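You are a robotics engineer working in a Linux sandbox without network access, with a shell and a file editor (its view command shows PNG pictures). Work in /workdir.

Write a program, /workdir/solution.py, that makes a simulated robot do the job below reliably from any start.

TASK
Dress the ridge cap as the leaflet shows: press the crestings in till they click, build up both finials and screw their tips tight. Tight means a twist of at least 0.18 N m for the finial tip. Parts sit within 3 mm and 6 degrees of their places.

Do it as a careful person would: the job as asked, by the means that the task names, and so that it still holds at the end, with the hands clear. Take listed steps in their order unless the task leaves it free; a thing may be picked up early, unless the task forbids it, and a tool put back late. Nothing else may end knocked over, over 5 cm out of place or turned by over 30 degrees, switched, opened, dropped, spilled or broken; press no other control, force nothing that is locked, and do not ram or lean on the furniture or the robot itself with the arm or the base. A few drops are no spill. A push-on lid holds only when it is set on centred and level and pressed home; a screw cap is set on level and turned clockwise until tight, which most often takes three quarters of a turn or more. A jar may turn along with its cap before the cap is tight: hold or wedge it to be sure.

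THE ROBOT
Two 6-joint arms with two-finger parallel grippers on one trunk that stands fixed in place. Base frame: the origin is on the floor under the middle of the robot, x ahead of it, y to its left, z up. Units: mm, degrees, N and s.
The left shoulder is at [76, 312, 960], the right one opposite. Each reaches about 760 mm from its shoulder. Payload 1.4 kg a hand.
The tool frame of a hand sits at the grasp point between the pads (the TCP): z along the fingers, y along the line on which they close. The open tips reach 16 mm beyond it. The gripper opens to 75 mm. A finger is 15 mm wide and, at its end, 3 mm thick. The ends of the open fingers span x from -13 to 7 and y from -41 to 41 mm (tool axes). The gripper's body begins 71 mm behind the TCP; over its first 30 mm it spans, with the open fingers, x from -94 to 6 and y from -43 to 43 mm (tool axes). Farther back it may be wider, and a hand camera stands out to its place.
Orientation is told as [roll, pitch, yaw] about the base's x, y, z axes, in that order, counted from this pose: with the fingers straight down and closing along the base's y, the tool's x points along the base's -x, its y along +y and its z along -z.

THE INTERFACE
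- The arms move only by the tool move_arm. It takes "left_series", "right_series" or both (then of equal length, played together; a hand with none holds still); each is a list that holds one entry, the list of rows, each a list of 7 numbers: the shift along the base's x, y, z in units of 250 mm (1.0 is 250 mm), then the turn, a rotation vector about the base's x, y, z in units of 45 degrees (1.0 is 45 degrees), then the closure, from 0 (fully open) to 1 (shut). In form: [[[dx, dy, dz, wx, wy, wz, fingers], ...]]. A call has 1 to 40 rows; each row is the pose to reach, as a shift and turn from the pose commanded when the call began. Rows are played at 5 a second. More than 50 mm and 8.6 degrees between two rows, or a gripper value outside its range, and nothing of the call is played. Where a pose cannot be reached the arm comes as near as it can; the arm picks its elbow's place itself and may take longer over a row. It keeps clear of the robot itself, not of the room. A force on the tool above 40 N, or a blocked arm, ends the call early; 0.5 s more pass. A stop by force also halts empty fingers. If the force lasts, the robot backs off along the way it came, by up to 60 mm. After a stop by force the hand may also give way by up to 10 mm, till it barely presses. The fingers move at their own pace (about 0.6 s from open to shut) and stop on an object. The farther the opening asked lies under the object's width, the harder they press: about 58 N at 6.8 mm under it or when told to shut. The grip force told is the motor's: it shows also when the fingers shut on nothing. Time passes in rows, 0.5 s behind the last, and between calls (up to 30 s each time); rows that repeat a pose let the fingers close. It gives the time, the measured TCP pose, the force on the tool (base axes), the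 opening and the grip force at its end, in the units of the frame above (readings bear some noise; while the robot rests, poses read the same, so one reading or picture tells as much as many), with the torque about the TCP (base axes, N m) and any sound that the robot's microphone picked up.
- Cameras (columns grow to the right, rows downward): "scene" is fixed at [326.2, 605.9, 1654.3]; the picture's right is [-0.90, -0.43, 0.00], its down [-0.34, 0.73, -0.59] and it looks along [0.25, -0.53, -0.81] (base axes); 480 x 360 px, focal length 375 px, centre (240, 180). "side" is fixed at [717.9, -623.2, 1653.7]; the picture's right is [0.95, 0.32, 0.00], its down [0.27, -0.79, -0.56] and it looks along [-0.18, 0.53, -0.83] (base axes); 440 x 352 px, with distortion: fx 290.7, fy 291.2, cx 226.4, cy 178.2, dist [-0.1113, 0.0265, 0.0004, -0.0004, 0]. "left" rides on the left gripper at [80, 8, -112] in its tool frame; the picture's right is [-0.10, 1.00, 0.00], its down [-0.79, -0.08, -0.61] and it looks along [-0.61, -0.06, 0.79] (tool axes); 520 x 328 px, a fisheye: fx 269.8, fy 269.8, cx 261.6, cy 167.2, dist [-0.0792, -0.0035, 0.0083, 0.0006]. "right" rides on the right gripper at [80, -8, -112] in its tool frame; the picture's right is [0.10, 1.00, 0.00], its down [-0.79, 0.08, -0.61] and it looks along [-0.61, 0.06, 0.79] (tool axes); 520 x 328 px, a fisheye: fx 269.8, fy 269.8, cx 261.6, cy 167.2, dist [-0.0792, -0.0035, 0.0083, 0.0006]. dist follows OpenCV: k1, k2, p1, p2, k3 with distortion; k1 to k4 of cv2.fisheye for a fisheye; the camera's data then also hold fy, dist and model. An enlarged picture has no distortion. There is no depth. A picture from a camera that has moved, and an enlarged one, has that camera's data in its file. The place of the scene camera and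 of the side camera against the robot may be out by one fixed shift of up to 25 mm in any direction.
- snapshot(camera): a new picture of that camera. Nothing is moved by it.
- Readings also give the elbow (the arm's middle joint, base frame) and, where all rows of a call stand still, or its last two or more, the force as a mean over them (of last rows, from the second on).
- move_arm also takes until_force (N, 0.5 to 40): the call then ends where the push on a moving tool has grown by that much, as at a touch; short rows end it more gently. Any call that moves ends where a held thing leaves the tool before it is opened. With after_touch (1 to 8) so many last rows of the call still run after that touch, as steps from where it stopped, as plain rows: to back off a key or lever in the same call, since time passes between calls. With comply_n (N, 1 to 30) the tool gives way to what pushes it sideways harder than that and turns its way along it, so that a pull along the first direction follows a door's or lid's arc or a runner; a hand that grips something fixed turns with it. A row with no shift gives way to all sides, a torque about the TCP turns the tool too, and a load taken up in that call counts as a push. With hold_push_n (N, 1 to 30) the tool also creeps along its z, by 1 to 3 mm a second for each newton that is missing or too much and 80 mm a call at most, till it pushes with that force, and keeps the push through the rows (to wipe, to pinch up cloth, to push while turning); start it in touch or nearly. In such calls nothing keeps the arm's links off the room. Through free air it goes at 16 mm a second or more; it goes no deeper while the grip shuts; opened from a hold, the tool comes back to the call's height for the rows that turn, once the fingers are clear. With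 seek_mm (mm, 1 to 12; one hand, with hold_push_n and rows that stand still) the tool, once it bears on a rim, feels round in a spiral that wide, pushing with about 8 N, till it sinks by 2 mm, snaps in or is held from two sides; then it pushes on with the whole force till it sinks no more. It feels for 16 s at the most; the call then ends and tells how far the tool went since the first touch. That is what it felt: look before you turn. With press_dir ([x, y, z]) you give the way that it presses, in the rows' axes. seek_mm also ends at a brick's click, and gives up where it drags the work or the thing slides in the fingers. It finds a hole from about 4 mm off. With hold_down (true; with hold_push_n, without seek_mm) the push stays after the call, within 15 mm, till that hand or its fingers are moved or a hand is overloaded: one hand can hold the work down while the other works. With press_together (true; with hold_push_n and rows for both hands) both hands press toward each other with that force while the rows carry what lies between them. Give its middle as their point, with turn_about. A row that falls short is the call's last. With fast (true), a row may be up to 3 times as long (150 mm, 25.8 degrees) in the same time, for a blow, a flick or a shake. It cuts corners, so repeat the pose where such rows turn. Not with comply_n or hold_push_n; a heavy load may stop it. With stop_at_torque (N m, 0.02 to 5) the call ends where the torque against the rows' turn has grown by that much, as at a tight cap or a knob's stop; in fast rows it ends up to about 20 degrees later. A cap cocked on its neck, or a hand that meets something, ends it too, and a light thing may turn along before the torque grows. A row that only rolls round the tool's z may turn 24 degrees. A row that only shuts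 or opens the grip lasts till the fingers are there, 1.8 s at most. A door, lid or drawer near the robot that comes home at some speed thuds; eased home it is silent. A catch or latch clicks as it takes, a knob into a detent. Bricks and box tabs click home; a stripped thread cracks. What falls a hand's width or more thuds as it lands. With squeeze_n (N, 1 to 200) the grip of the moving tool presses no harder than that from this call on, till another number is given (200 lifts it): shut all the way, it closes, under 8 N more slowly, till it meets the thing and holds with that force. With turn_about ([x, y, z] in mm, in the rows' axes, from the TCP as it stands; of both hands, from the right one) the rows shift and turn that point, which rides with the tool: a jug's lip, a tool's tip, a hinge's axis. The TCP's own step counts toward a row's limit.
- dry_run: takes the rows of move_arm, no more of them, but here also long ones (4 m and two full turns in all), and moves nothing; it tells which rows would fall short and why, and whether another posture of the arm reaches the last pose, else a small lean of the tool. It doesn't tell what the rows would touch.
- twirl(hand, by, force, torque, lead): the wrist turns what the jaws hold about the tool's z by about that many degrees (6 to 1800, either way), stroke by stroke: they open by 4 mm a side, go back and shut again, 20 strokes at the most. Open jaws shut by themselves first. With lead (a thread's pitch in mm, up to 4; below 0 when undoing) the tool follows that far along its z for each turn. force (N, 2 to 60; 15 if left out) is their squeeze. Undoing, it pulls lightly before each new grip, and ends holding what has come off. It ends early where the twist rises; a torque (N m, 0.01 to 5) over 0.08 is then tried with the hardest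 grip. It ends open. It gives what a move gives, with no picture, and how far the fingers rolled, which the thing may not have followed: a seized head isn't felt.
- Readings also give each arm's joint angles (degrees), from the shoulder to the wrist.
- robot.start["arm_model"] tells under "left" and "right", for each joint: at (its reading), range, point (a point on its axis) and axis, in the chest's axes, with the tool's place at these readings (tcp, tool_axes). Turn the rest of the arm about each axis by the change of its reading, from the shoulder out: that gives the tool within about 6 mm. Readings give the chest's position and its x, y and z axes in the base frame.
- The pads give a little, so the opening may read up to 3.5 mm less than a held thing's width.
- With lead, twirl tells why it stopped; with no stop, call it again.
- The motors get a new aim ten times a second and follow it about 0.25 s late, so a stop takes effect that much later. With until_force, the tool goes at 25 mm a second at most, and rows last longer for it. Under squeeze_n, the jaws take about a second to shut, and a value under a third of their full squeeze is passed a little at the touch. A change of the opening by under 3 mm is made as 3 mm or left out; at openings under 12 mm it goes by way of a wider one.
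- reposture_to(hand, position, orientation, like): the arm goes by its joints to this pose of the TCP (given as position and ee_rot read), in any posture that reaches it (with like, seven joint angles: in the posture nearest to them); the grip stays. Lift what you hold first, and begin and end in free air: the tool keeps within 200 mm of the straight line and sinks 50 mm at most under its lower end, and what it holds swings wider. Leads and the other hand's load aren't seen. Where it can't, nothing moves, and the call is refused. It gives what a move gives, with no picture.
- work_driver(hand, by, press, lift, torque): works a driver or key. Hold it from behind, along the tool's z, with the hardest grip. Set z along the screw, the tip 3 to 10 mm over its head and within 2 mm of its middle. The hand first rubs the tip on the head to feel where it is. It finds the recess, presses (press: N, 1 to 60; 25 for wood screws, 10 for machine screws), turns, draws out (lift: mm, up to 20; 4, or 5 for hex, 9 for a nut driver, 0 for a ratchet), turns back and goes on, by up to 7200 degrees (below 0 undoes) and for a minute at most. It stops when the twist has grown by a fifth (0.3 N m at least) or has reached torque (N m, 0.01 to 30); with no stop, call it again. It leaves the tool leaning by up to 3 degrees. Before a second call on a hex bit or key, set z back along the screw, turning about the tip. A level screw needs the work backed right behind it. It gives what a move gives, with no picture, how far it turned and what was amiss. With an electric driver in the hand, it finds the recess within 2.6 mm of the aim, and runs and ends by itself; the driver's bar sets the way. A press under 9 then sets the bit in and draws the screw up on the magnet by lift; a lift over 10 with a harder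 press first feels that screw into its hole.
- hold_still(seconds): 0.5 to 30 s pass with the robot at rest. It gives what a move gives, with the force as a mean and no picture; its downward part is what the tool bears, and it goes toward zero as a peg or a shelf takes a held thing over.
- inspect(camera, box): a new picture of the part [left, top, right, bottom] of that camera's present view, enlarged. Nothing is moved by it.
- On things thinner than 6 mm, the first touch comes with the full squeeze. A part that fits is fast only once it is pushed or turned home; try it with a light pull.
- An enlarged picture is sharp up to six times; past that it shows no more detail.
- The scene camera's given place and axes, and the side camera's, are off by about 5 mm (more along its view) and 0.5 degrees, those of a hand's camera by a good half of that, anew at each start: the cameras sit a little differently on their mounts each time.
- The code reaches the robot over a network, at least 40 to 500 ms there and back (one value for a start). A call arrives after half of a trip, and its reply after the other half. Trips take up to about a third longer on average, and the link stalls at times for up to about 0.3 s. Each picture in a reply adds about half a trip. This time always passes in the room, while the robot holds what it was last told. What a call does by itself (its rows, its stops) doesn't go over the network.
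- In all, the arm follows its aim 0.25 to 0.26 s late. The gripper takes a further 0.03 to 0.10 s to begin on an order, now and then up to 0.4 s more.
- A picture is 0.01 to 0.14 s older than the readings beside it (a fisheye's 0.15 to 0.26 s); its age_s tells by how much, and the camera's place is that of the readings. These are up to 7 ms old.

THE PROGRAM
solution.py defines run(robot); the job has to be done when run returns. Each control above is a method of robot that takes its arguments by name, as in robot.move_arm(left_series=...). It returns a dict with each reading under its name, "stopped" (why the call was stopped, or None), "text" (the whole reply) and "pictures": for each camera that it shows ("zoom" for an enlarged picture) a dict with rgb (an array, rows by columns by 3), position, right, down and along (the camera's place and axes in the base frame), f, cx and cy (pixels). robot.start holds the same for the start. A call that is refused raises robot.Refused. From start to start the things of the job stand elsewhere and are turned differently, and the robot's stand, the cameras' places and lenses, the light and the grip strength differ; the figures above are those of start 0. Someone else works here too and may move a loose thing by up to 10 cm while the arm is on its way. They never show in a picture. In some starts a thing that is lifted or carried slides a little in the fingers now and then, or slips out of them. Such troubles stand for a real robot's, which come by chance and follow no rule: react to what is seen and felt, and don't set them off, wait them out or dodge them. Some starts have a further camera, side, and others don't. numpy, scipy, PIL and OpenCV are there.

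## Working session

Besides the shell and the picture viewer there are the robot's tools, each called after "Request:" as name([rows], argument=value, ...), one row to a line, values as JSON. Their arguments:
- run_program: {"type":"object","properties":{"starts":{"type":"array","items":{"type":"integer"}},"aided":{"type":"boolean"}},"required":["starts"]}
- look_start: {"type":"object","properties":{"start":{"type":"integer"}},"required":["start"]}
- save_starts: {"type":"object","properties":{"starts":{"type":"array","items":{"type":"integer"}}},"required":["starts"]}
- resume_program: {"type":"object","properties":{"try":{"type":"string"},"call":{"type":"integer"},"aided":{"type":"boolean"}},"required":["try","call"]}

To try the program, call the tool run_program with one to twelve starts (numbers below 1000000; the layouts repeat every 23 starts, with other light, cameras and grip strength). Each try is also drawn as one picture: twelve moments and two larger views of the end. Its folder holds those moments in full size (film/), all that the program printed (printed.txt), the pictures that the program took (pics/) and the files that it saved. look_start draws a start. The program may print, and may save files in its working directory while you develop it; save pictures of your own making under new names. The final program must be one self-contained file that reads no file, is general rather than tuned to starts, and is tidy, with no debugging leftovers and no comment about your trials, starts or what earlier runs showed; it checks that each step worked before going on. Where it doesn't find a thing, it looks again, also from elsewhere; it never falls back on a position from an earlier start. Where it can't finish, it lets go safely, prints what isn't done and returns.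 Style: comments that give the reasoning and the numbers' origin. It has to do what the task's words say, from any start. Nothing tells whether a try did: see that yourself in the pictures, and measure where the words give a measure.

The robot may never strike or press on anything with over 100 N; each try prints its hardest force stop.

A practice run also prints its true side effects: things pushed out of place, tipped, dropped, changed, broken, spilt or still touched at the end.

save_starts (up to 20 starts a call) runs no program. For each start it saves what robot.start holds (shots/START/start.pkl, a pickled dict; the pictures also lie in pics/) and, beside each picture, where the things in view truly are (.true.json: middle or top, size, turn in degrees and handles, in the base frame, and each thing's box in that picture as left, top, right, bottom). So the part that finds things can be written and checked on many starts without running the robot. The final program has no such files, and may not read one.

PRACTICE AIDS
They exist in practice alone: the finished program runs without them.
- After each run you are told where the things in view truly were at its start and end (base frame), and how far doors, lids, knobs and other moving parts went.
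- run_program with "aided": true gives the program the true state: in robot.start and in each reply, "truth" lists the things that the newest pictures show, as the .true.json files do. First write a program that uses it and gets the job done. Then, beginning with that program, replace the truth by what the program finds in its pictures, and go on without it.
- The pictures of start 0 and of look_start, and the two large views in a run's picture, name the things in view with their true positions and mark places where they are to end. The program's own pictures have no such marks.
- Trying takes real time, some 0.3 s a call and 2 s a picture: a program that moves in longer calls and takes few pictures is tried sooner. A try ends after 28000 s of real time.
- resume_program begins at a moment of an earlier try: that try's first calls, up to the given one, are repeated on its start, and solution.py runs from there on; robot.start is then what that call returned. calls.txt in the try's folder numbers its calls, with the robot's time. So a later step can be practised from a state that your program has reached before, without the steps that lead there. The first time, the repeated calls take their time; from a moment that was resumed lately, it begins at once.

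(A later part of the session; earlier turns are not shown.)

Request:
run_program(starts=[69,70,71,72,73,74,75,76,77,78,79,80], aided=true)

```text
start 69: the program ran to its end; ended at 1847 s after 1250 calls; force stops 0; side effects: none; picture: runs/050_start69/film.png
truly, at the start (base frame, mm): end hood middle [773.0, 346.0, 767.0], turned 68.0 degrees; weather washer middle [454.0, 254.0, 744.0], turned 76.0 degrees; finial pedestal middle [571.0, 234.0, 758.0], turned 84.0 degrees; finial globe middle [560.0, 321.0, 762.0], turned 56.0 degrees; finial collar middle [453.0, 318.0, 746.0], turned 77.0 degrees; end hood middle [676.0, -370.0, 767.0], turned -94.0 degrees; weather washer middle [650.0, -468.0, 744.0], turned -98.0 degrees; finial pedestal middle [459.0, -441.0, 758.0], turned -117.0 degrees; finial globe middle [574.0, -339.0, 762.0], turned -76.0 degrees; finial collar middle [494.0, -323.0, 746.0], turned -77.0 degrees; lily cresting middle [527.0, 68.0, 793.0], turned -97.0 degrees; clover cresting middle [518.0, -4.0, 783.0], turned -97.0 degrees; ring cresting middle [536.0, 139.0, 774.0], turned -97.0 degrees; finial tip middle [538.0, 441.0, 779.0], turned -117.0 degrees; lily cresting middle [514.0, -238.0, 793.0], turned -99.0 degrees; clover cresting middle [537.0, -96.0, 783.0], turned -99.0 degrees
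truly, at the end (base frame, mm): end hood middle [670.0, 143.0, 775.0], turned 90.0 degrees; weather washer middle [669.0, 128.0, 806.0], turned 76.0 degrees; finial pedestal middle [669.0, 128.0, 828.0], turned 76.0 degrees; finial globe middle [669.0, 128.0, 868.0], turned 48.0 degrees; finial collar middle [670.0, 127.0, 896.0], turned 154.0 degrees; end hood middle [670.0, -243.0, 775.0], turned -89.0 degrees; weather washer middle [670.0, -228.0, 806.0], turned -77.0 degrees; finial pedestal middle [670.0, -228.0, 828.0], turned -88.0 degrees; finial globe middle [669.0, -229.0, 868.0], turned -50.0 degrees; finial collar middle [670.0, -230.0, 896.0], turned -24.0 degrees; lily cresting middle [670.0, -26.0, 825.0], turned -90.0 degrees; clover cresting middle [670.0, 24.0, 816.0], turned -90.0 degrees; ring cresting middle [670.0, 74.0, 806.0], turned -90.0 degrees; finial tip middle [670.0, 127.0, 941.0], turned -162.0 degrees; lily cresting middle [670.0, -76.0, 825.0], turned -90.0 degrees; clover cresting middle [670.0, -126.0, 816.0], turned -90.0 degrees
The ridge cap is dressed and both tips are tight.

start 70: the program ran to its end; ended at 1436 s after 1138 calls; force stops 0; side effects: none; picture: runs/050_start70/film.png
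truly, at the start (base frame, mm): end hood middle [737.0, 316.0, 767.0], turned 76.0 degrees; weather washer middle [450.0, 264.0, 744.0], turned 91.0 degrees; finial pedestal middle [573.0, 277.0, 758.0], turned 98.0 degrees; finial globe middle [581.0, 378.0, 762.0], turned 124.0 degrees; finial collar middle [500.0, 338.0, 746.0], turned 74.0 degrees; end hood middle [685.0, -429.0, 767.0], turned -64.0 degrees; weather washer middle [550.0, -428.0, 744.0], turned -87.0 degrees; finial pedestal middle [478.0, -451.0, 758.0], turned -119.0 degrees; finial globe middle [558.0, -327.0, 762.0], turned -85.0 degrees; finial collar middle [436.0, -308.0, 746.0], turned -92.0 degrees; lily cresting middle [548.0, 81.0, 793.0], turned -99.0 degrees; clover cresting middle [536.0, 10.0, 783.0], turned -99.0 degrees; ring cresting middle [559.0, 152.0, 774.0], turned -99.0 degrees; finial tip middle [612.0, 449.0, 779.0], turned -66.0 degrees; lily cresting middle [558.0, -231.0, 793.0], turned -70.0 degrees; clover cresting middle [509.0, -96.0, 783.0], turned -70.0 degrees
truly, at the end (base frame, mm): end hood middle [670.0, 144.0, 775.0], turned 89.0 degrees; weather washer middle [669.0, 128.0, 806.0], turned 106.0 degrees; finial pedestal middle [670.0, 128.0, 828.0], turned 80.0 degrees; finial globe middle [670.0, 127.0, 868.0], turned 93.0 degrees; finial collar middle [500.0, 338.0, 746.0], turned 74.0 degrees; end hood middle [669.0, -244.0, 775.0], turned -89.0 degrees; weather washer middle [669.0, -229.0, 806.0], turned -107.0 degrees; finial pedestal middle [670.0, -229.0, 828.0], turned -90.0 degrees; finial globe middle [722.0, -352.0, 762.0], turned -132.0 degrees; finial collar middle [436.0, -308.0, 746.0], turned -92.0 degrees; lily cresting middle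 [670.0, -25.0, 825.0], turned -91.0 degrees; clover cresting middle [670.0, 25.0, 816.0], turned -90.0 degrees; ring cresting middle [670.0, 75.0, 806.0], turned -89.0 degrees; finial tip middle [612.0, 449.0, 779.0], turned -66.0 degrees; lily cresting middle [670.0, -75.0, 825.0], turned -90.0 degrees; clover cresting middle [669.0, -125.0, 816.0], turned -90.0 degrees
Trying again: the globe isn't in the hand.
Trying again: the globe won't go in.
Trying again: the globe won't go in.
Trying again: the globe won't go in.
Trying again: the globe won't go in.
Stopped: the globe won't go in. Not fitted: globe, collar, collar, tip, tip.

start 71: the program ran to its end; ended at 2015 s after 1282 calls; force stops 0; side effects: none; picture: runs/050_start71/film.png
truly, at the start (base frame, mm): end hood middle [765.0, 297.0, 767.0], turned 54.0 degrees; weather washer middle [451.0, 246.0, 744.0], turned 113.0 degrees; finial pedestal middle [561.0, 126.0, 758.0], turned 119.0 degrees; finial globe middle [551.0, 353.0, 762.0], turned 84.0 degrees; finial collar middle [547.0, 289.0, 746.0], turned 82.0 degrees; end hood middle [749.0, -373.0, 767.0], turned -84.0 degrees; weather washer middle [611.0, -492.0, 744.0], turned -118.0 degrees; finial pedestal middle [504.0, -464.0, 758.0], turned -99.0 degrees; finial globe middle [552.0, -339.0, 762.0], turned -103.0 degrees; finial collar middle [459.0, -333.0, 746.0], turned -73.0 degrees; lily cresting middle [477.0, 85.0, 793.0], turned -87.0 degrees; clover cresting middle [480.0, 13.0, 783.0], turned -87.0 degrees; ring cresting middle [473.0, 157.0, 774.0], turned -87.0 degrees; finial tip middle [486.0, 364.0, 779.0], turned -66.0 degrees; lily cresting middle [494.0, -249.0, 793.0], turned -101.0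 degrees; clover cresting middle [522.0, -108.0, 783.0], turned -101.0 degrees
truly, at the end (base frame, mm): end hood middle [671.0, 143.0, 775.0], turned 89.0 degrees; weather washer middle [672.0, 127.0, 806.0], turned 108.0 degrees; finial pedestal middle [670.0, 127.0, 828.0], turned 106.0 degrees; finial globe middle [671.0, 127.0, 868.0], turned 14.0 degrees; finial collar middle [670.0, 126.0, 896.0], turned 78.0 degrees; end hood middle [670.0, -244.0, 775.0], turned -90.0 degrees; weather washer middle [669.0, -228.0, 806.0], turned -55.0 degrees; finial pedestal middle [669.0, -229.0, 828.0], turned -70.0 degrees; finial globe middle [669.0, -228.0, 868.0], turned -80.0 degrees; finial collar middle [668.0, -229.0, 896.0], turned 122.0 degrees; lily cresting middle [670.0, -26.0, 825.0], turned -91.0 degrees; clover cresting middle [670.0, 24.0, 816.0], turned -90.0 degrees; ring cresting middle [670.0, 74.0, 806.0], turned -90.0 degrees; finial tip middle [671.0, 127.0, 941.0], turned -108.0 degrees; lily cresting middle [670.0, -76.0, 825.0], turned -90.0 degrees; clover cresting middle [670.0, -126.0, 816.0], turned -90.0 degrees
The ridge cap is dressed and both tips are tight.

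start 72: the program ran to its end; ended at 1748 s after 1218 calls; force stops 0; side effects: none; picture: runs/050_start72/film.png
truly, at the start (base frame, mm): end hood middle [737.0, 342.0, 767.0], turned 80.0 degrees; weather washer middle [461.0, 220.0, 744.0], turned 59.0 degrees; finial pedestal middle [554.0, 237.0, 758.0], turned 75.0 degrees; finial globe middle [553.0, 310.0, 762.0], turned 92.0 degrees; finial collar middle [476.0, 289.0, 746.0], turned 75.0 degrees; end hood middle [741.0, -367.0, 767.0], turned -87.0 degrees; weather washer middle [545.0, -469.0, 744.0], turned -85.0 degrees; finial pedestal middle [462.0, -432.0, 758.0], turned -73.0 degrees; finial globe middle [562.0, -301.0, 762.0], turned -99.0 degrees; finial collar middle [549.0, -373.0, 746.0], turned -101.0 degrees; lily cresting middle [495.0, 66.0, 793.0], turned -108.0 degrees; clover cresting middle [472.0, -2.0, 783.0], turned -108.0 degrees; ring cresting middle [517.0, 134.0, 774.0], turned -108.0 degrees; finial tip middle [565.0, 456.0, 779.0], turned -96.0 degrees; lily cresting middle [479.0, -242.0, 793.0], turned -96.0 degrees; clover cresting middle [493.0, -99.0, 783.0], turned -96.0 degrees
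truly, at the end (base frame, mm): end hood middle [671.0, 143.0, 775.0], turned 90.0 degrees; weather washer middle [671.0, 128.0, 806.0], turned 68.0 degrees; finial pedestal middle [671.0, 128.0, 828.0], turned 65.0 degrees; finial globe middle [671.0, 128.0, 868.0], turned 74.0 degrees; finial collar middle [670.0, 127.0, 896.0], turned 87.0 degrees; end hood middle [669.0, -243.0, 775.0], turned -91.0 degrees; weather washer middle [669.0, -228.0, 806.0], turned -68.0 degrees; finial pedestal middle [669.0, -228.0, 828.0], turned -45.0 degrees; finial globe middle [669.0, -229.0, 868.0], turned -89.0 degrees; finial collar middle [669.0, -229.0, 896.0], turned -65.0 degrees; lily cresting middle [670.0, -26.0, 825.0], turned -91.0 degrees; clover cresting middle [670.0, 24.0, 816.0], turned -90.0 degrees; ring cresting middle [670.0, 74.0, 806.0], turned -90.0 degrees; finial tip middle [670.0, 127.0, 941.0], turned -136.0 degrees; lily cresting middle [670.0, -76.0, 825.0], turned -91.0 degrees; clover cresting middle [670.0, -126.0, 816.0], turned -90.0 degrees
The ridge cap is dressed and both tips are tight.

start 73: the program ran to its end; ended at 2090 s after 1450 calls; force stops 0; side effects: none; picture: runs/050_start73/film.png
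truly, at the start (base frame, mm): end hood middle [792.0, 263.0, 767.0], turned 76.0 degrees; weather washer middle [474.0, 231.0, 744.0], turned 71.0 degrees; finial pedestal middle [576.0, 283.0, 758.0], turned 81.0 degrees; finial globe middle [639.0, 364.0, 762.0], turned 103.0 degrees; finial collar middle [459.0, 306.0, 746.0], turned 58.0 degrees; end hood middle [811.0, -459.0, 767.0], turned -58.0 degrees; weather washer middle [555.0, -495.0, 744.0], turned -68.0 degrees; finial pedestal middle [460.0, -403.0, 758.0], turned -82.0 degrees; finial globe middle [635.0, -377.0, 762.0], turned -66.0 degrees; finial collar middle [509.0, -331.0, 746.0], turned -54.0 degrees; lily cresting middle [479.0, 90.0, 793.0], turned -70.0 degrees; clover cresting middle [504.0, 22.0, 783.0], turned -70.0 degrees; ring cresting middle [455.0, 157.0, 774.0], turned -70.0 degrees; finial tip middle [560.0, 399.0, 779.0], turned -99.0 degrees; lily cresting middle [504.0, -229.0, 793.0], turned -80.0 degrees; clover cresting middle [478.0, -87.0, 783.0], turned -80.0 degrees
truly, at the end (base frame, mm): end hood middle [671.0, 143.0, 775.0], turned 90.0 degrees; weather washer middle [670.0, 127.0, 806.0], turned 87.0 degrees; finial pedestal middle [672.0, 127.0, 828.0], turned 59.0 degrees; finial globe middle [670.0, 127.0, 868.0], turned 53.0 degrees; finial collar middle [670.0, 127.0, 896.0], turned 62.0 degrees; end hood middle [669.0, -244.0, 775.0], turned -89.0 degrees; weather washer middle [670.0, -228.0, 806.0], turned -44.0 degrees; finial pedestal middle [669.0, -229.0, 828.0], turned -63.0 degrees; finial globe middle [668.0, -229.0, 868.0], turned -55.0 degrees; finial collar middle [669.0, -229.0, 896.0], turned -14.0 degrees; lily cresting middle [670.0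, -25.0, 825.0], turned -90.0 degrees; clover cresting middle [670.0, 24.0, 816.0], turned -90.0 degrees; ring cresting middle [670.0, 74.0, 806.0], turned -90.0 degrees; finial tip middle [671.0, 128.0, 941.0], turned 175.0 degrees; lily cresting middle [670.0, -75.0, 825.0], turned -90.0 degrees; clover cresting middle [670.0, -125.0, 816.0], turned -90.0 degrees
Trying again: the hood isn't where it was.
Trying again: the hood isn't in the hand.
The ridge cap is dressed and both tips are tight.

start 74: the program ran to its end; ended at 2441 s after 1365 calls; force stops 0; side effects: none; picture: runs/050_start74/film.png
truly, at the start (base frame, mm): end hood middle [683.0, 263.0, 767.0], turned 93.0 degrees; weather washer middle [479.0, 234.0, 744.0], turned 87.0 degrees; finial pedestal middle [559.0, 288.0, 758.0], turned 71.0 degrees; finial globe middle [584.0, 368.0, 762.0], turned 89.0 degrees; finial collar middle [449.0, 294.0, 746.0], turned 90.0 degrees; end hood middle [695.0, -418.0, 767.0], turned -95.0 degrees; weather washer middle [453.0, -474.0, 744.0], turned -98.0 degrees; finial pedestal middle [503.0, -408.0, 758.0], turned -110.0 degrees; finial globe middle [553.0, -320.0, 762.0], turned -89.0 degrees; finial collar middle [445.0, -329.0, 746.0], turned -96.0 degrees; lily cresting middle [515.0, 79.0, 793.0], turned -109.0 degrees; clover cresting middle [492.0, 10.0, 783.0], turned -109.0 degrees; ring cresting middle [539.0, 147.0, 774.0], turned -109.0 degrees; finial tip middle [437.0, 400.0, 779.0], turned -92.0 degrees; lily cresting middle [457.0, -245.0, 793.0], turned -92.0 degrees; clover cresting middle [461.0, -101.0, 783.0], turned -92.0 degrees
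truly, at the end (base frame, mm): end hood middle [670.0, 143.0, 775.0], turned 89.0 degrees; weather washer middle [670.0, 128.0, 806.0], turned 96.0 degrees; finial pedestal middle [670.0, 128.0, 828.0], turned 51.0 degrees; finial globe middle [670.0, 128.0, 868.0], turned 60.0 degrees; finial collar middle [670.0, 128.0, 896.0], turned 96.0 degrees; end hood middle [669.0, -243.0, 775.0], turned -90.0 degrees; weather washer middle [669.0, -228.0, 806.0], turned -74.0 degrees; finial pedestal middle [669.0, -228.0, 828.0], turned -90.0 degrees; finial globe middle [669.0, -229.0, 868.0], turned -62.0 degrees; finial collar middle [668.0, -229.0, 896.0], turned -18.0 degrees; lily cresting middle [670.0, -26.0, 825.0], turned -91.0 degrees; clover cresting middle [670.0, 24.0, 816.0], turned -90.0 degrees; ring cresting middle [671.0, 74.0, 806.0], turned -90.0 degrees; finial tip middle [671.0, 127.0, 941.0], turned -127.0 degrees; lily cresting middle [670.0, -76.0, 825.0], turned -91.0 degrees; clover cresting middle [670.0, -126.0, 816.0], turned -90.0 degrees
Trying again: the hood isn't in the hand.
Trying again: the hood isn't in the hand.
The ridge cap is dressed and both tips are tight.

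start 75: the program ran to its end; ended at 1776 s after 1328 calls; force stops 0; side effects: none; picture: runs/050_start75/film.png
truly, at the start (base frame, mm): end hood middle [773.0, 342.0, 767.0], turned 60.0 degrees; weather washer middle [604.0, 322.0, 744.0], turned 106.0 degrees; finial pedestal middle [591.0, 224.0, 758.0], turned 90.0 degrees; finial globe middle [627.0, 390.0, 762.0], turned 97.0 degrees; finial collar middle [486.0, 279.0, 746.0], turned 87.0 degrees; end hood middle [745.0, -371.0, 767.0], turned -98.0 degrees; weather washer middle [621.0, -406.0, 744.0], turned -112.0 degrees; finial pedestal middle [480.0, -432.0, 758.0], turned -61.0 degrees; finial globe middle [552.0, -291.0, 762.0], turned -75.0 degrees; finial collar middle [558.0, -360.0, 746.0], turned -68.0 degrees; lily cresting middle [510.0, 83.0, 793.0], turned -82.0 degrees; clover cresting middle [520.0, 12.0, 783.0], turned -82.0 degrees; ring cresting middle [501.0, 155.0, 774.0], turned -82.0 degrees; finial tip middle [548.0, 445.0, 779.0], turned -114.0 degrees; lily cresting middle [466.0, -219.0, 793.0], turned -85.0 degrees; clover cresting middle [453.0, -75.0, 783.0], turned -85.0 degrees
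truly, at the end (base frame, mm): end hood middle [670.0, 143.0, 775.0], turned 90.0 degrees; weather washer middle [670.0, 128.0, 806.0], turned 98.0 degrees; finial pedestal middle [671.0, 128.0, 828.0], turned 80.0 degrees; finial globe middle [671.0, 128.0, 868.0], turned 59.0 degrees; finial collar middle [670.0, 128.0, 896.0], turned 95.0 degrees; end hood middle [670.0, -244.0, 775.0], turned -90.0 degrees; weather washer middle [670.0, -228.0, 806.0], turned -72.0 degrees; finial pedestal middle [671.0, -229.0, 828.0], turned -31.0 degrees; finial globe middle [670.0, -229.0, 868.0], turned -61.0 degrees; finial collar middle [670.0, -229.0, 896.0], turned 30.0 degrees; lily cresting middle [670.0, -26.0, 825.0], turned -91.0 degrees; clover cresting middle [670.0, 24.0, 816.0], turned -90.0 degrees; ring cresting middle [670.0, 74.0, 806.0], turned -90.0 degrees; finial tip middle [670.0, 127.0, 941.0], turned -158.0 degrees; lily cresting middle [670.0, -76.0, 825.0], turned -90.0 degrees; clover cresting middle [670.0, -126.0, 816.0], turned -90.0 degrees
The ridge cap is dressed and both tips are tight.

start 76: the program ran to its end; ended at 1725 s after 1300 calls; force stops 0; side effects: none; picture: runs/050_start76/film.png
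truly, at the start (base frame, mm): end hood middle [758.0, 357.0, 767.0], turned 107.0 degrees; weather washer middle [477.0, 251.0, 744.0], turned 68.0 degrees; finial pedestal middle [564.0, 263.0, 758.0], turned 67.0 degrees; finial globe middle [640.0, 278.0, 762.0], turned 74.0 degrees; finial collar middle [501.0, 348.0, 746.0], turned 66.0 degrees; end hood middle [681.0, -483.0, 767.0], turned -98.0 degrees; weather washer middle [537.0, -438.0, 744.0], turned -95.0 degrees; finial pedestal middle [468.0, -448.0, 758.0], turned -91.0 degrees; finial globe middle [630.0, -383.0, 762.0], turned -87.0 degrees; finial collar middle [578.0, -253.0, 746.0], turned -90.0 degrees; lily cresting middle [471.0, 70.0, 793.0], turned -80.0 degrees; clover cresting middle [483.0, -1.0, 783.0], turned -80.0 degrees; ring cresting middle [459.0, 141.0, 774.0], turned -80.0 degrees; finial tip middle [603.0, 425.0, 779.0], turned -103.0 degrees; lily cresting middle [512.0, -233.0, 793.0], turned -93.0 degrees; clover cresting middle [520.0, -89.0, 783.0], turned -93.0 degrees
truly, at the end (base frame, mm): end hood middle [672.0, 143.0, 775.0], turned 89.0 degrees; weather washer middle [670.0, 128.0, 806.0], turned 77.0 degrees; finial pedestal middle [671.0, 128.0, 828.0], turned 45.0 degrees; finial globe middle [670.0, 128.0, 868.0], turned 55.0 degrees; finial collar middle [670.0, 127.0, 896.0], turned 96.0 degrees; end hood middle [670.0, -244.0, 775.0], turned -89.0 degrees; weather washer middle [669.0, -228.0, 806.0], turned -54.0 degrees; finial pedestal middle [670.0, -229.0, 828.0], turned -57.0 degrees; finial globe middle [669.0, -229.0, 868.0], turned -81.0 degrees; finial collar middle [668.0, -229.0, 896.0], turned 131.0 degrees; lily cresting middle [670.0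, -26.0, 825.0], turned -90.0 degrees; clover cresting middle [670.0, 24.0, 816.0], turned -90.0 degrees; ring cresting middle [671.0, 74.0, 806.0], turned -90.0 degrees; finial tip middle [671.0, 127.0, 941.0], turned -136.0 degrees; lily cresting middle [670.0, -76.0, 825.0], turned -90.0 degrees; clover cresting middle [670.0, -126.0, 816.0], turned -91.0 degrees
The ridge cap is dressed and both tips are tight.

start 77: the program ran to its end; ended at 1756 s after 1384 calls; force stops 0; side effects: none; picture: runs/050_start77/film.png
truly, at the start (base frame, mm): end hood middle [779.0, 318.0, 767.0], turned 105.0 degrees; weather washer middle [572.0, 230.0, 744.0], turned 119.0 degrees; finial pedestal middle [663.0, 269.0, 758.0], turned 98.0 degrees; finial globe middle [568.0, 382.0, 762.0], turned 112.0 degrees; finial collar middle [473.0, 279.0, 746.0], turned 108.0 degrees; end hood middle [753.0, -444.0, 767.0], turned -86.0 degrees; weather washer middle [561.0, -408.0, 744.0], turned -124.0 degrees; finial pedestal middle [471.0, -407.0, 758.0], turned -86.0 degrees; finial globe middle [539.0, -312.0, 762.0], turned -112.0 degrees; finial collar middle [460.0, -335.0, 746.0], turned -70.0 degrees; lily cresting middle [516.0, 82.0, 793.0], turned -113.0 degrees; clover cresting middle [488.0, 15.0, 783.0], turned -113.0 degrees; ring cresting middle [544.0, 148.0, 774.0], turned -113.0 degrees; finial tip middle [544.0, 303.0, 779.0], turned -125.0 degrees; lily cresting middle [463.0, -192.0, 793.0], turned -123.0 degrees; clover cresting middle [540.0, -70.0, 783.0], turned -123.0 degrees
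truly, at the end (base frame, mm): end hood middle [671.0, 143.0, 775.0], turned 88.0 degrees; weather washer middle [671.0, 128.0, 806.0], turned 117.0 degrees; finial pedestal middle [671.0, 128.0, 828.0], turned 67.0 degrees; finial globe middle [671.0, 128.0, 868.0], turned 81.0 degrees; finial collar middle [670.0, 126.0, 896.0], turned 95.0 degrees; end hood middle [670.0, -244.0, 775.0], turned -89.0 degrees; weather washer middle [670.0, -228.0, 806.0], turned -95.0 degrees; finial pedestal middle [670.0, -228.0, 828.0], turned -59.0 degrees; finial globe middle [670.0, -228.0, 868.0], turned -103.0 degrees; finial collar middle [669.0, -230.0, 896.0], turned -61.0 degrees; lily cresting middle [670.0, -26.0, 825.0], turned -90.0 degrees; clover cresting middle [670.0, 24.0, 816.0], turned -90.0 degrees; ring cresting middle [670.0, 74.0, 806.0], turned -89.0 degrees; finial tip middle [670.0, 127.0, 941.0], turned -150.0 degrees; lily cresting middle [670.0, -76.0, 825.0], turned -90.0 degrees; clover cresting middle [670.0, -126.0, 816.0], turned -91.0 degrees
Trying again: the collar isn't where it was.
The ridge cap is dressed and both tips are tight.

start 78: the program ran to its end; ended at 2036 s after 1299 calls; force stops 0; side effects: none; picture: runs/050_start78/film.png
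truly, at the start (base frame, mm): end hood middle [718.0, 359.0, 767.0], turned 87.0 degrees; weather washer middle [468.0, 210.0, 744.0], turned 58.0 degrees; finial pedestal middle [551.0, 127.0, 758.0], turned 101.0 degrees; finial globe middle [570.0, 368.0, 762.0], turned 111.0 degrees; finial collar middle [527.0, 241.0, 746.0], turned 83.0 degrees; end hood middle [799.0, -425.0, 767.0], turned -110.0 degrees; weather washer middle [618.0, -515.0, 744.0], turned -121.0 degrees; finial pedestal middle [459.0, -445.0, 758.0], turned -93.0 degrees; finial globe middle [558.0, -332.0, 762.0], turned -123.0 degrees; finial collar middle [585.0, -400.0, 746.0], turned -86.0 degrees; lily cresting middle [474.0, 64.0, 793.0], turned -94.0 degrees; clover cresting middle [470.0, -8.0, 783.0], turned -94.0 degrees; ring cresting middle [479.0, 136.0, 774.0], turned -94.0 degrees; finial tip middle [458.0, 376.0, 779.0], turned -88.0 degrees; lily cresting middle [471.0, -228.0, 793.0], turned -115.0 degrees; clover cresting middle [533.0, -98.0, 783.0], turned -115.0 degrees
truly, at the end (base frame, mm): end hood middle [672.0, 143.0, 775.0], turned 89.0 degrees; weather washer middle [671.0, 128.0, 806.0], turned 58.0 degrees; finial pedestal middle [671.0, 127.0, 828.0], turned 101.0 degrees; finial globe middle [670.0, 128.0, 868.0], turned 73.0 degrees; finial collar middle [669.0, 127.0, 896.0], turned 142.0 degrees; end hood middle [671.0, -243.0, 775.0], turned -90.0 degrees; weather washer middle [670.0, -228.0, 806.0], turned -110.0 degrees; finial pedestal middle [670.0, -228.0, 828.0], turned -60.0 degrees; finial globe middle [670.0, -229.0, 868.0], turned -101.0 degrees; finial collar middle [670.0, -229.0, 896.0], turned -51.0 degrees; lily cresting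 middle [670.0, -26.0, 825.0], turned -91.0 degrees; clover cresting middle [670.0, 24.0, 816.0], turned -89.0 degrees; ring cresting middle [670.0, 74.0, 806.0], turned -89.0 degrees; finial tip middle [670.0, 127.0, 941.0], turned -118.0 degrees; lily cresting middle [670.0, -76.0, 825.0], turned -90.0 degrees; clover cresting middle [670.0, -126.0, 816.0], turned -90.0 degrees
Trying again: the collar isn't where it was.
The ridge cap is dressed and both tips are tight.

start 79: the program ran to its end; ended at 2057 s after 1325 calls; force stops 0; side effects: none; picture: runs/050_start79/film.png
truly, at the start (base frame, mm): end hood middle [691.0, 341.0, 767.0], turned 102.0 degrees; weather washer middle [561.0, 283.0, 744.0], turned 85.0 degrees; finial pedestal middle [549.0, 197.0, 758.0], turned 94.0 degrees; finial globe middle [701.0, 249.0, 762.0], turned 94.0 degrees; finial collar middle [574.0, 345.0, 746.0], turned 93.0 degrees; end hood middle [676.0, -413.0, 767.0], turned -119.0 degrees; weather washer middle [589.0, -522.0, 744.0], turned -114.0 degrees; finial pedestal middle [455.0, -407.0, 758.0], turned -67.0 degrees; finial globe middle [531.0, -325.0, 762.0], turned -101.0 degrees; finial collar middle [450.0, -263.0, 746.0], turned -72.0 degrees; lily cresting middle [458.0, 60.0, 793.0], turned -93.0 degrees; clover cresting middle [454.0, -12.0, 783.0], turned -93.0 degrees; ring cresting middle [463.0, 132.0, 774.0], turned -93.0 degrees; finial tip middle [445.0, 396.0, 779.0], turned -127.0 degrees; lily cresting middle [543.0, -247.0, 793.0], turned -86.0 degrees; clover cresting middle [533.0, -104.0, 783.0], turned -86.0 degrees
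truly, at the end (base frame, mm): end hood middle [671.0, 143.0, 775.0], turned 90.0 degrees; weather washer middle [670.0, 128.0, 806.0], turned 69.0 degrees; finial pedestal middle [671.0, 128.0, 828.0], turned 84.0 degrees; finial globe middle [670.0, 127.0, 868.0], turned 95.0 degrees; finial collar middle [670.0, 126.0, 896.0], turned -114.0 degrees; end hood middle [668.0, -244.0, 775.0], turned -89.0 degrees; weather washer middle [668.0, -229.0, 806.0], turned -74.0 degrees; finial pedestal middle [668.0, -228.0, 828.0], turned -37.0 degrees; finial globe middle [668.0, -229.0, 868.0], turned -120.0 degrees; finial collar middle [669.0, -229.0, 896.0], turned -117.0 degrees; lily cresting middle [670.0, -26.0, 825.0], turned -91.0 degrees; clover cresting middle [670.0, 24.0, 816.0], turned -90.0 degrees; ring cresting middle [670.0, 74.0, 806.0], turned -90.0 degrees; finial tip middle [671.0, 127.0, 941.0], turned -163.0 degrees; lily cresting middle [670.0, -76.0, 825.0], turned -90.0 degrees; clover cresting middle [670.0, -126.0, 816.0], turned -91.0 degrees
The ridge cap is dressed and both tips are tight.

start 80: the program ran to its end; ended at 2101 s after 1365 calls; force stops 0; side effects: none; picture: runs/050_start80/film.png
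truly, at the start (base frame, mm): end hood middle [764.0, 357.0, 767.0], turned 88.0 degrees; weather washer middle [494.0, 244.0, 744.0], turned 117.0 degrees; finial pedestal middle [629.0, 275.0, 758.0], turned 68.0 degrees; finial globe middle [630.0, 381.0, 762.0], turned 77.0 degrees; finial collar middle [529.0, 359.0, 746.0], turned 112.0 degrees; end hood middle [696.0, -440.0, 767.0], turned -104.0 degrees; weather washer middle [588.0, -407.0, 744.0], turned -129.0 degrees; finial pedestal middle [491.0, -464.0, 758.0], turned -105.0 degrees; finial globe middle [660.0, -345.0, 762.0], turned -91.0 degrees; finial collar middle [543.0, -327.0, 746.0], turned -123.0 degrees; lily cresting middle [480.0, 78.0, 793.0], turned -98.0 degrees; clover cresting middle [470.0, 7.0, 783.0], turned -98.0 degrees; ring cresting middle [490.0, 149.0, 774.0], turned -98.0 degrees; finial tip middle [536.0, 302.0, 779.0], turned -69.0 degrees; lily cresting middle [514.0, -231.0, 793.0], turned -70.0 degrees; clover cresting middle [464.0, -95.0, 783.0], turned -70.0 degrees
truly, at the end (base frame, mm): end hood middle [671.0, 143.0, 775.0], turned 89.0 degrees; weather washer middle [670.0, 128.0, 806.0], turned 106.0 degrees; finial pedestal middle [671.0, 127.0, 828.0], turned -21.0 degrees; finial globe middle [670.0, 128.0, 868.0], turned 74.0 degrees; finial collar middle [669.0, 127.0, 896.0], turned 114.0 degrees; end hood middle [671.0, -244.0, 775.0], turned -89.0 degrees; weather washer middle [671.0, -228.0, 806.0], turned 172.0 degrees; finial pedestal middle [671.0, -228.0, 828.0], turned -75.0 degrees; finial globe middle [670.0, -229.0, 868.0], turned -58.0 degrees; finial collar middle [670.0, -229.0, 896.0], turned -96.0 degrees; lily cresting middle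 [670.0, -26.0, 825.0], turned -91.0 degrees; clover cresting middle [670.0, -126.0, 816.0], turned -90.0 degrees; ring cresting middle [670.0, 74.0, 806.0], turned -90.0 degrees; finial tip middle [670.0, 127.0, 941.0], turned -96.0 degrees; lily cresting middle [670.0, -76.0, 825.0], turned -90.0 degrees; clover cresting middle [670.0, 24.0, 816.0], turned -90.0 degrees
Trying again: the clover isn't where it was.
Trying again: the pedestal isn't in the hand.
Trying again: the pedestal isn't in the hand.
The ridge cap is dressed and both tips are tight.
```

```bash
cd /workdir; W=170 ./E 050 "TROUBLE|Error|thud|left the tool" 60; cat tools/hooks.py | head -150; ls runs/050_start70 | head -30
```

```text
== runs/050_start69
== runs/050_start70
[723 1033s] EXTRA {'heard': 'thud', 'stopped in row 6 (right hand)': 'the held thing left the tool'}
[723 1033s] TROUBLE Trying again: the globe isn't in the hand.
[825 1187s] TROUBLE Trying again: the globe won't go in.
[906 1346s] TROUBLE Trying again: the globe won't go in.
[970 1481s] TROUBLE Trying again: the globe won't go in.
[1056 1648s] TROUBLE Trying again: the globe won't go in.
== runs/050_start71
== runs/050_start72
== runs/050_start73
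[558 774s] TROUBLE Trying again: the hood isn't where it was.
[586 817s] EXTRA {'stopped in row 1 (right hand)': 'the held thing left the tool'}
[590 821s] TROUBLE Trying again: the hood isn't in the hand.
== runs/050_start74
[411 639s] EXTRA {'stopped in row 6 (left hand)': 'the held thing left the tool'}
[411 639s] TROUBLE Trying again: the hood isn't in the hand.
[450 690s] EXTRA {'stopped in row 6 (left hand)': 'the held thing left the tool'}
[450 690s] TROUBLE Trying again: the hood isn't in the hand.
== runs/050_start75
== runs/050_start76
== runs/050_start77
[923 1205s] TROUBLE Trying again: the collar isn't where it was.
== runs/050_start78
[854 1293s] TROUBLE Trying again: the collar isn't where it was.
== runs/050_start79
== runs/050_start80
[228 371s] TROUBLE Trying again: the clover isn't where it was.
[616 922s] EXTRA {'stopped in row 7 (left hand)': 'the held thing left the tool'}
[616 922s] TROUBLE Trying again: the pedestal isn't in the hand.
[645 962s] EXTRA {'stopped in row 7 (left hand)': 'the held thing left the tool'}
[645 962s] TROUBLE Trying again: the pedestal isn't in the hand.

# ---- development hooks
import pickle, time, os, traceback, copy
np.set_printoptions(precision=2, suppress=True, linewidth=200)
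DEV = dict(n=0, t0=time.time(), truth=[], looks=[], moves=[], t=0)
_lf = open('log.txt', 'w')
def log(*a):
    print('[%d %.0fs]' % (DEV['n'], time.time() - DEV['t0']), *a, file=_lf, flush=True)
class Proxy:
    def __init__(s, r): s._r = r; s.start = r.start; s.Refused = r.Refused; DEV['truth0'] = r.start.get('truth')
    def __getattr__(s, name):
        f = getattr(s._r, name)
        def g(**k):
            r = f(**k); DEV['n'] += 1
            if r.get('truth'): DEV['truth'] = r['truth']
            for p in r.get('pictures', {}).values(): p['n'] = DEV['n']
            if name not in ('snapshot', 'inspect'):
                extra = {a: b for a, b in r.items() if not a.startswith(('left_', 'right_', 'chest', 'left joints', 'right joints')) and a not in ('t', 'text', 'stopped', 'pictures', 'truth', 'stops so far')}
                if extra: log('EXTRA', extra)
            return r
        return g
_vi = View.__init__
def _v(self, p): _vi(self, p); self.n = p.get('n', 0); self.pic = {k: v for k, v in p.items() if k != 'rgb'}
View.__init__ = _v
def nm(t): return t.kind if isinstance(t, Thing) else 'f%d' % t
def overlay(look, view, targets, tag=''):
    im = view.rgb[..., ::-1].copy(); k = 2 if view.fisheye is not None else 1
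    im = cv2.resize(im, None, fx=k, fy=k, interpolation=cv2.INTER_CUBIC)
    for v, t, o, _ in look.outlines([view], targets, look.belief.mean):
        off, st = view.edge_offsets(o.at, o.normals, o.sign, 3)
        for p, a, b in zip(o.at, off, st):
            cv2.circle(im, tuple(np.round(((p + .5) * k - .5) * 8).astype(int)), 8, (0, 200, 0) if abs(a) < 1.5 and b > 1 else (0, 0, 255), -1, cv2.LINE_AA, 3)
    cv2.imwrite('o%04d%s.jpg' % (view.n, tag), im)
_acc = Look.accept
def _a(self, views, targets, mean, *a, **k):
    arm = self.arm
    rec = dict(arm=arm.name, q=arm.q, way=arm.way, width=arm.width, mean0=self.belief.mean.copy(), mean1=mean.copy(), views=[(v.n, v.pic) for v in views],
               things=[(t.kind, t.slot, t.guess if not t.fitted_to else t.fitted_to.at() @ t.guess, t.holder and t.holder.name, t in targets) for t in self.things], told_mount=arm.told_mount, sig0=np.sqrt(np.diag(self.belief.cov)))
    before = arm.tool(); r = _acc(self, views, targets, mean, *a, **k); after = arm.tool()
    rec.update(mean=self.belief.mean.copy(), tool=after, quality={nm(t): self.quality[t] for t in targets}); DEV['looks'].append(rec)
    log('  fit', arm.name[0], [v.n for v in views], 'd', after[:3, 3] - before[:3, 3], turn_of(after @ inverse(before)),
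        ' '.join('%s:%.2f/%d' % (nm(t), self.quality[t], self.seen[t]) for t in targets if self.seen[t]))
    for v in views: overlay(self, v, targets)
    return r
Look.accept = _a
def truth_of(t, truth=None):
    T = t.at() if t.holder is None else t.holder.tool() @ t.at(); best = None
    for d in truth or DEV['truth']:
        if t.kind in d['name'].replace('cresting', ''):
            lo, hi = t.shape.corners.min(0), t.shape.corners.max(0)
            if t.kind in CRESTINGS: lo[2] = -TENON
            e = apply(T, (lo + hi) / 2) - d['centre']
            if best is None or np.linalg.norm(e) < np.linalg.norm(best[0]): best = e, d
    return best
def report(b, truth=None):
    for t in b.things:
        T = t.at(); r = truth_of(t, truth)
        log('   ', t.kind, T[:3, 3], 'yaw %.1f' % heading(T[:3, 0]), '' if r is None or np.linalg.norm(r[0]) > 60 else ('err', r[0], r[1]['yaw']))
    for a in b.arms:
        m = b.belief.mean; log(a.name, 'off', m[a.offset], 'sag', m[a.sag], 'play', m[a.play], 'base', m[a.base], 'mount', m[a.mount], 'lead', a.lead, a.droop)
def dump(b=None):
    pickle.dump(DEV['looks'], open('looks.pkl', 'wb'))
def save(b, tag):
    rs = [a.robot for a in b.arms]; rp = [a.reply for a in b.arms]
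    for a in b.arms: a.robot = None; a.reply = {k: v for k, v in a.reply.items() if k != 'pictures'}
    d = dict(belief=(b.belief.mean, b.belief.cov), emptied=b.emptied, n=DEV['n'],
             arms=[{k: v for k, v in vars(a).items() if k not in ('belief', 'robot', 'held', 'other')} for a in b.arms],
             things=[(t.slot[0], {k: v for k, v in vars(t).items() if k not in ('belief', 'holder', 'fitted_to')}, t.holder and t.holder.name or (t.fitted_to and 'ridge')) for t in b.things])
    pickle.dump(d, open('ck_%s.pkl' % tag, 'wb')); log('CHECKPOINT', tag, DEV['n'])
    for a, r, p in zip(b.arms, rs, rp): a.robot, a.reply = r, p
def restore(robot, d, start):
    keep = robot.start; robot.start = start; b = Fitter(robot); robot.start = keep
    b.belief.mean, b.belief.cov = d['belief']; b.emptied = d['emptied']; DEV['n'] = d['n']
    for a, v in zip(b.arms, d['arms']): vars(a).update(v)
    pool = {t.slot[0]: t for t in [b.ridge] + b.spare}
    for s, v, h in d['things']:
        t = pool.pop(s); vars(t).update(v); b.things.append(t)
        if h == 'ridge': t.fitted_to = b.ridge
        if h == 'ridge': t.credit = 1.0
        for a in b.arms:
            if a.name == h: t.holder, a.held = a, t
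    b.spare = list(pool.values())
    return b
def resume(robot, run, tag):
    d = pickle.load(open('/workdir/runs/%s/ck_%s.pkl' % (run, tag), 'rb'))
    st = pickle.load(open('/workdir/runs/%s/start.pkl' % run, 'rb')); pickle.dump(st, open('start.pkl', 'wb')); return restore(Proxy(robot), d, st)
def begin(robot):
    pickle.dump(dict(robot.start), open('start.pkl', 'wb')); return Bench(Proxy(robot))
def begin(robot):
    pickle.dump(dict(robot.start), open('start.pkl', 'wb')); return Fitter(Proxy(robot))
_set = Arm.settle
def _s(self, goal, point, tol, *a, **k):
    n = DEV['n']; m0 = self.off_by(goal, point, np.ones(6))[0]; r = _set(self, goal, point, tol, *a, **k)
    log('  settle', m0, '->', self.off_by(goal, point, np.ones(6))[0], 'tries', DEV['n'] - n, 'J3 %.0f' % self.q[2]); return r
Arm.settle = _s
def state(a, goal=None, tag=''):
    T = a.tool(); s = ''
    if a.held and goal is not None:
        E = inverse(goal) @ T @ a.held.at(); s = 'part %s %s' % (E[:3, 3], turn_of(E))
    log(tag, 'tool', T[:3, 3], s, 'F', a.reply[a.name + '_contact_force'], 'w', a.width, a.squeeze, 'lag', a.aim - a.q)
def trace(cls, name, after=None, before=None):
    f = getattr(cls, name)
    def g(self, *a, **k):
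        if before: before(self, *a, **k)
        r = f(self, *a, **k)
        if after: after(self, r, *a, **k)
        return r
    setattr(cls, name, g)
def tru(t):
    r = truth_of(t)
    return '' if r is None or np.linalg.norm(r[0]) > 40 else 'TRUE %s yaw %s tilt %s z %s err %s' % (r[1]['centre'], r[1]['yaw'], r[1].get('tilt'), r[1].get('foot_top_z'), r[0])
def pstate(b, arm, place, tag):
    E = inverse(b.ridge.at() @ place) @ arm.held.in_room()
    log(tag, arm.held.kind, 'off', E[:3, 3], turn_of(E), 'F', arm.reply[arm.name + '_contact_force'], 'w', arm.width, 'J3 %.0f' % arm.q[2], tru(arm.held))
trace(Fitter, 'take', lambda b, r, p, *a: log('TAKEN', p.part.kind, 'w', p.arm.width, 'in-hand off', (p.put @ p.part.at())[:3, 3], turn_of(p.put @ p.part.at()), tru(p.part)),
      lambda b, p, *a: log('PLAN', p.part.kind, p.arm.name, '%.2f' % p.cost, 'lean %.1f' % angle_between(p.take[:3, 2], -UP), p.part.at()[:3, 3], 'bearing %.0f' % heading((p.part.at() @ p.take)[:3, 2])))
trace(Fitter, 'set_down', lambda b, r, arm: log('SETDOWN', [(t.kind, t.at()[:2, 3].round(), tru(t)) for t in b.loose() if np.linalg.norm(t.at()[:2, 3] - arm.tool()[:2, 3]) < 75]))
trace(Fitter, 'line_up', lambda b, r, arm, place, *a, **k: pstate(b, arm, place, 'LINED'))
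for _n in ('enter', 'press', 'lower', 'lower_hood'): trace(Fitter, _n, lambda b, r, arm, place, _n=_n: pstate(b, arm, place, _n.upper()))
def _fitted(b, r, kind, end, *a, **k):
    t = [t for t in b.things if t.kind == kind and t.fitted_to and np.sign(t.guess[0, 3]) == end][0]
    log('FITTED', kind, end, b.belief.mean[t.slot], 'proof %.2f' % DEV['proof'].get(t, -1), tru(t)); save(b, '%s%d' % (kind, end))
trace(Fitter, 'fit', _fitted)
trace(Fitter, 'recover', None, lambda b, arm, *a: arm.name == 'left' and save(b, 'trouble%d' % DEV['n']))
trace(Bench, 'reorient', lambda b, r: log('REORIENTED', b.ridge.at()[:3, 3]), lambda b: log('REORIENT', b.ridge.at()[:3, 3]))
trace(Fitter, 'confirm', None, None)
trace(Bench, 'survey', lambda b, r: (log('SURVEYED missing', b.missing()), save(b, 'survey')))
trace(Bench, 'identify', lambda b, r, look, px: log('  ident', r and (r.kind, r.at()[:3, 3].round(), '%.2f' % look.quality[r]), look.on_level(px, 25).round()))
trace(Arm, 'sync', lambda a, r: log('  sync', a.name, a.aim_known))
_pr = print
def print(*a, **k):
    _pr(*a, **k)
    if 'file' not in k: log('TROUBLE' if 'again' in str(a[0]) else 'PRINT', *a)

_snd = Arm.send
def _sn(self, aims, closures, **o):
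    q0, a0 = self.q.copy(), self.aim.copy(); r = _snd(self, aims, closures, **o)
    import sys; f = sys._getframe(1); L = f.f_locals
    DEV['moves'].append(dict(n=DEV['n'], arm=self.name, by=f.f_code.co_name, q0=q0, a0=a0, aims=np.array(aims), q=self.q.copy(), done=r, held=self.held and self.held.kind, free=L.get('free'), path=np.array(L['path']) if 'path' in L else None,
        tq=self.weight_torques(self.q), unit=self.yield_under(UP, self.q), F=self.reply[self.name + '_contact_force'], M=self.reply[self.name + '_ft_torque'], t=self.reply['t'], w=self.width, tool=self.tool()))
    return r
Arm.send = _sn
def dump(b=None):
    pickle.dump(DEV['looks'], open('looks.pkl', 'wb')); pickle.dump(DEV['moves'], open('moves.pkl', 'wb'))
# ---- truth watch: a thing is new if nothing of its name has been seen within 4 mm of there
SEEN = {}
def watch(truth):
    held = [a.held.kind for a in DEV['b'].arms if a.held] if DEV.get('b') else []
    for d in truth:
        c = np.array(d['centre']); L = SEEN.setdefault(d['name'], [])
calls.txt
ck_clover-1.pkl
ck_clover1.pkl
ck_globe1.pkl
ck_hood-1.pkl
ck_hood1.pkl
ck_lily-1.pkl
ck_lily1.pkl
ck_pedestal-1.pkl
ck_pedestal1.pkl
ck_ring-1.pkl
ck_ring1.pkl
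ck_survey.pkl
ck_trouble1056.pkl
ck_trouble723.pkl
ck_trouble825.pkl
ck_trouble906.pkl
ck_trouble970.pkl
ck_washer-1.pkl
ck_washer1.pkl
film
film.png
log.txt
looks.pkl
moves.pkl
o0004.jpg
o0005.jpg
o0006.jpg
o0007.jpg
o0008.jpg
```

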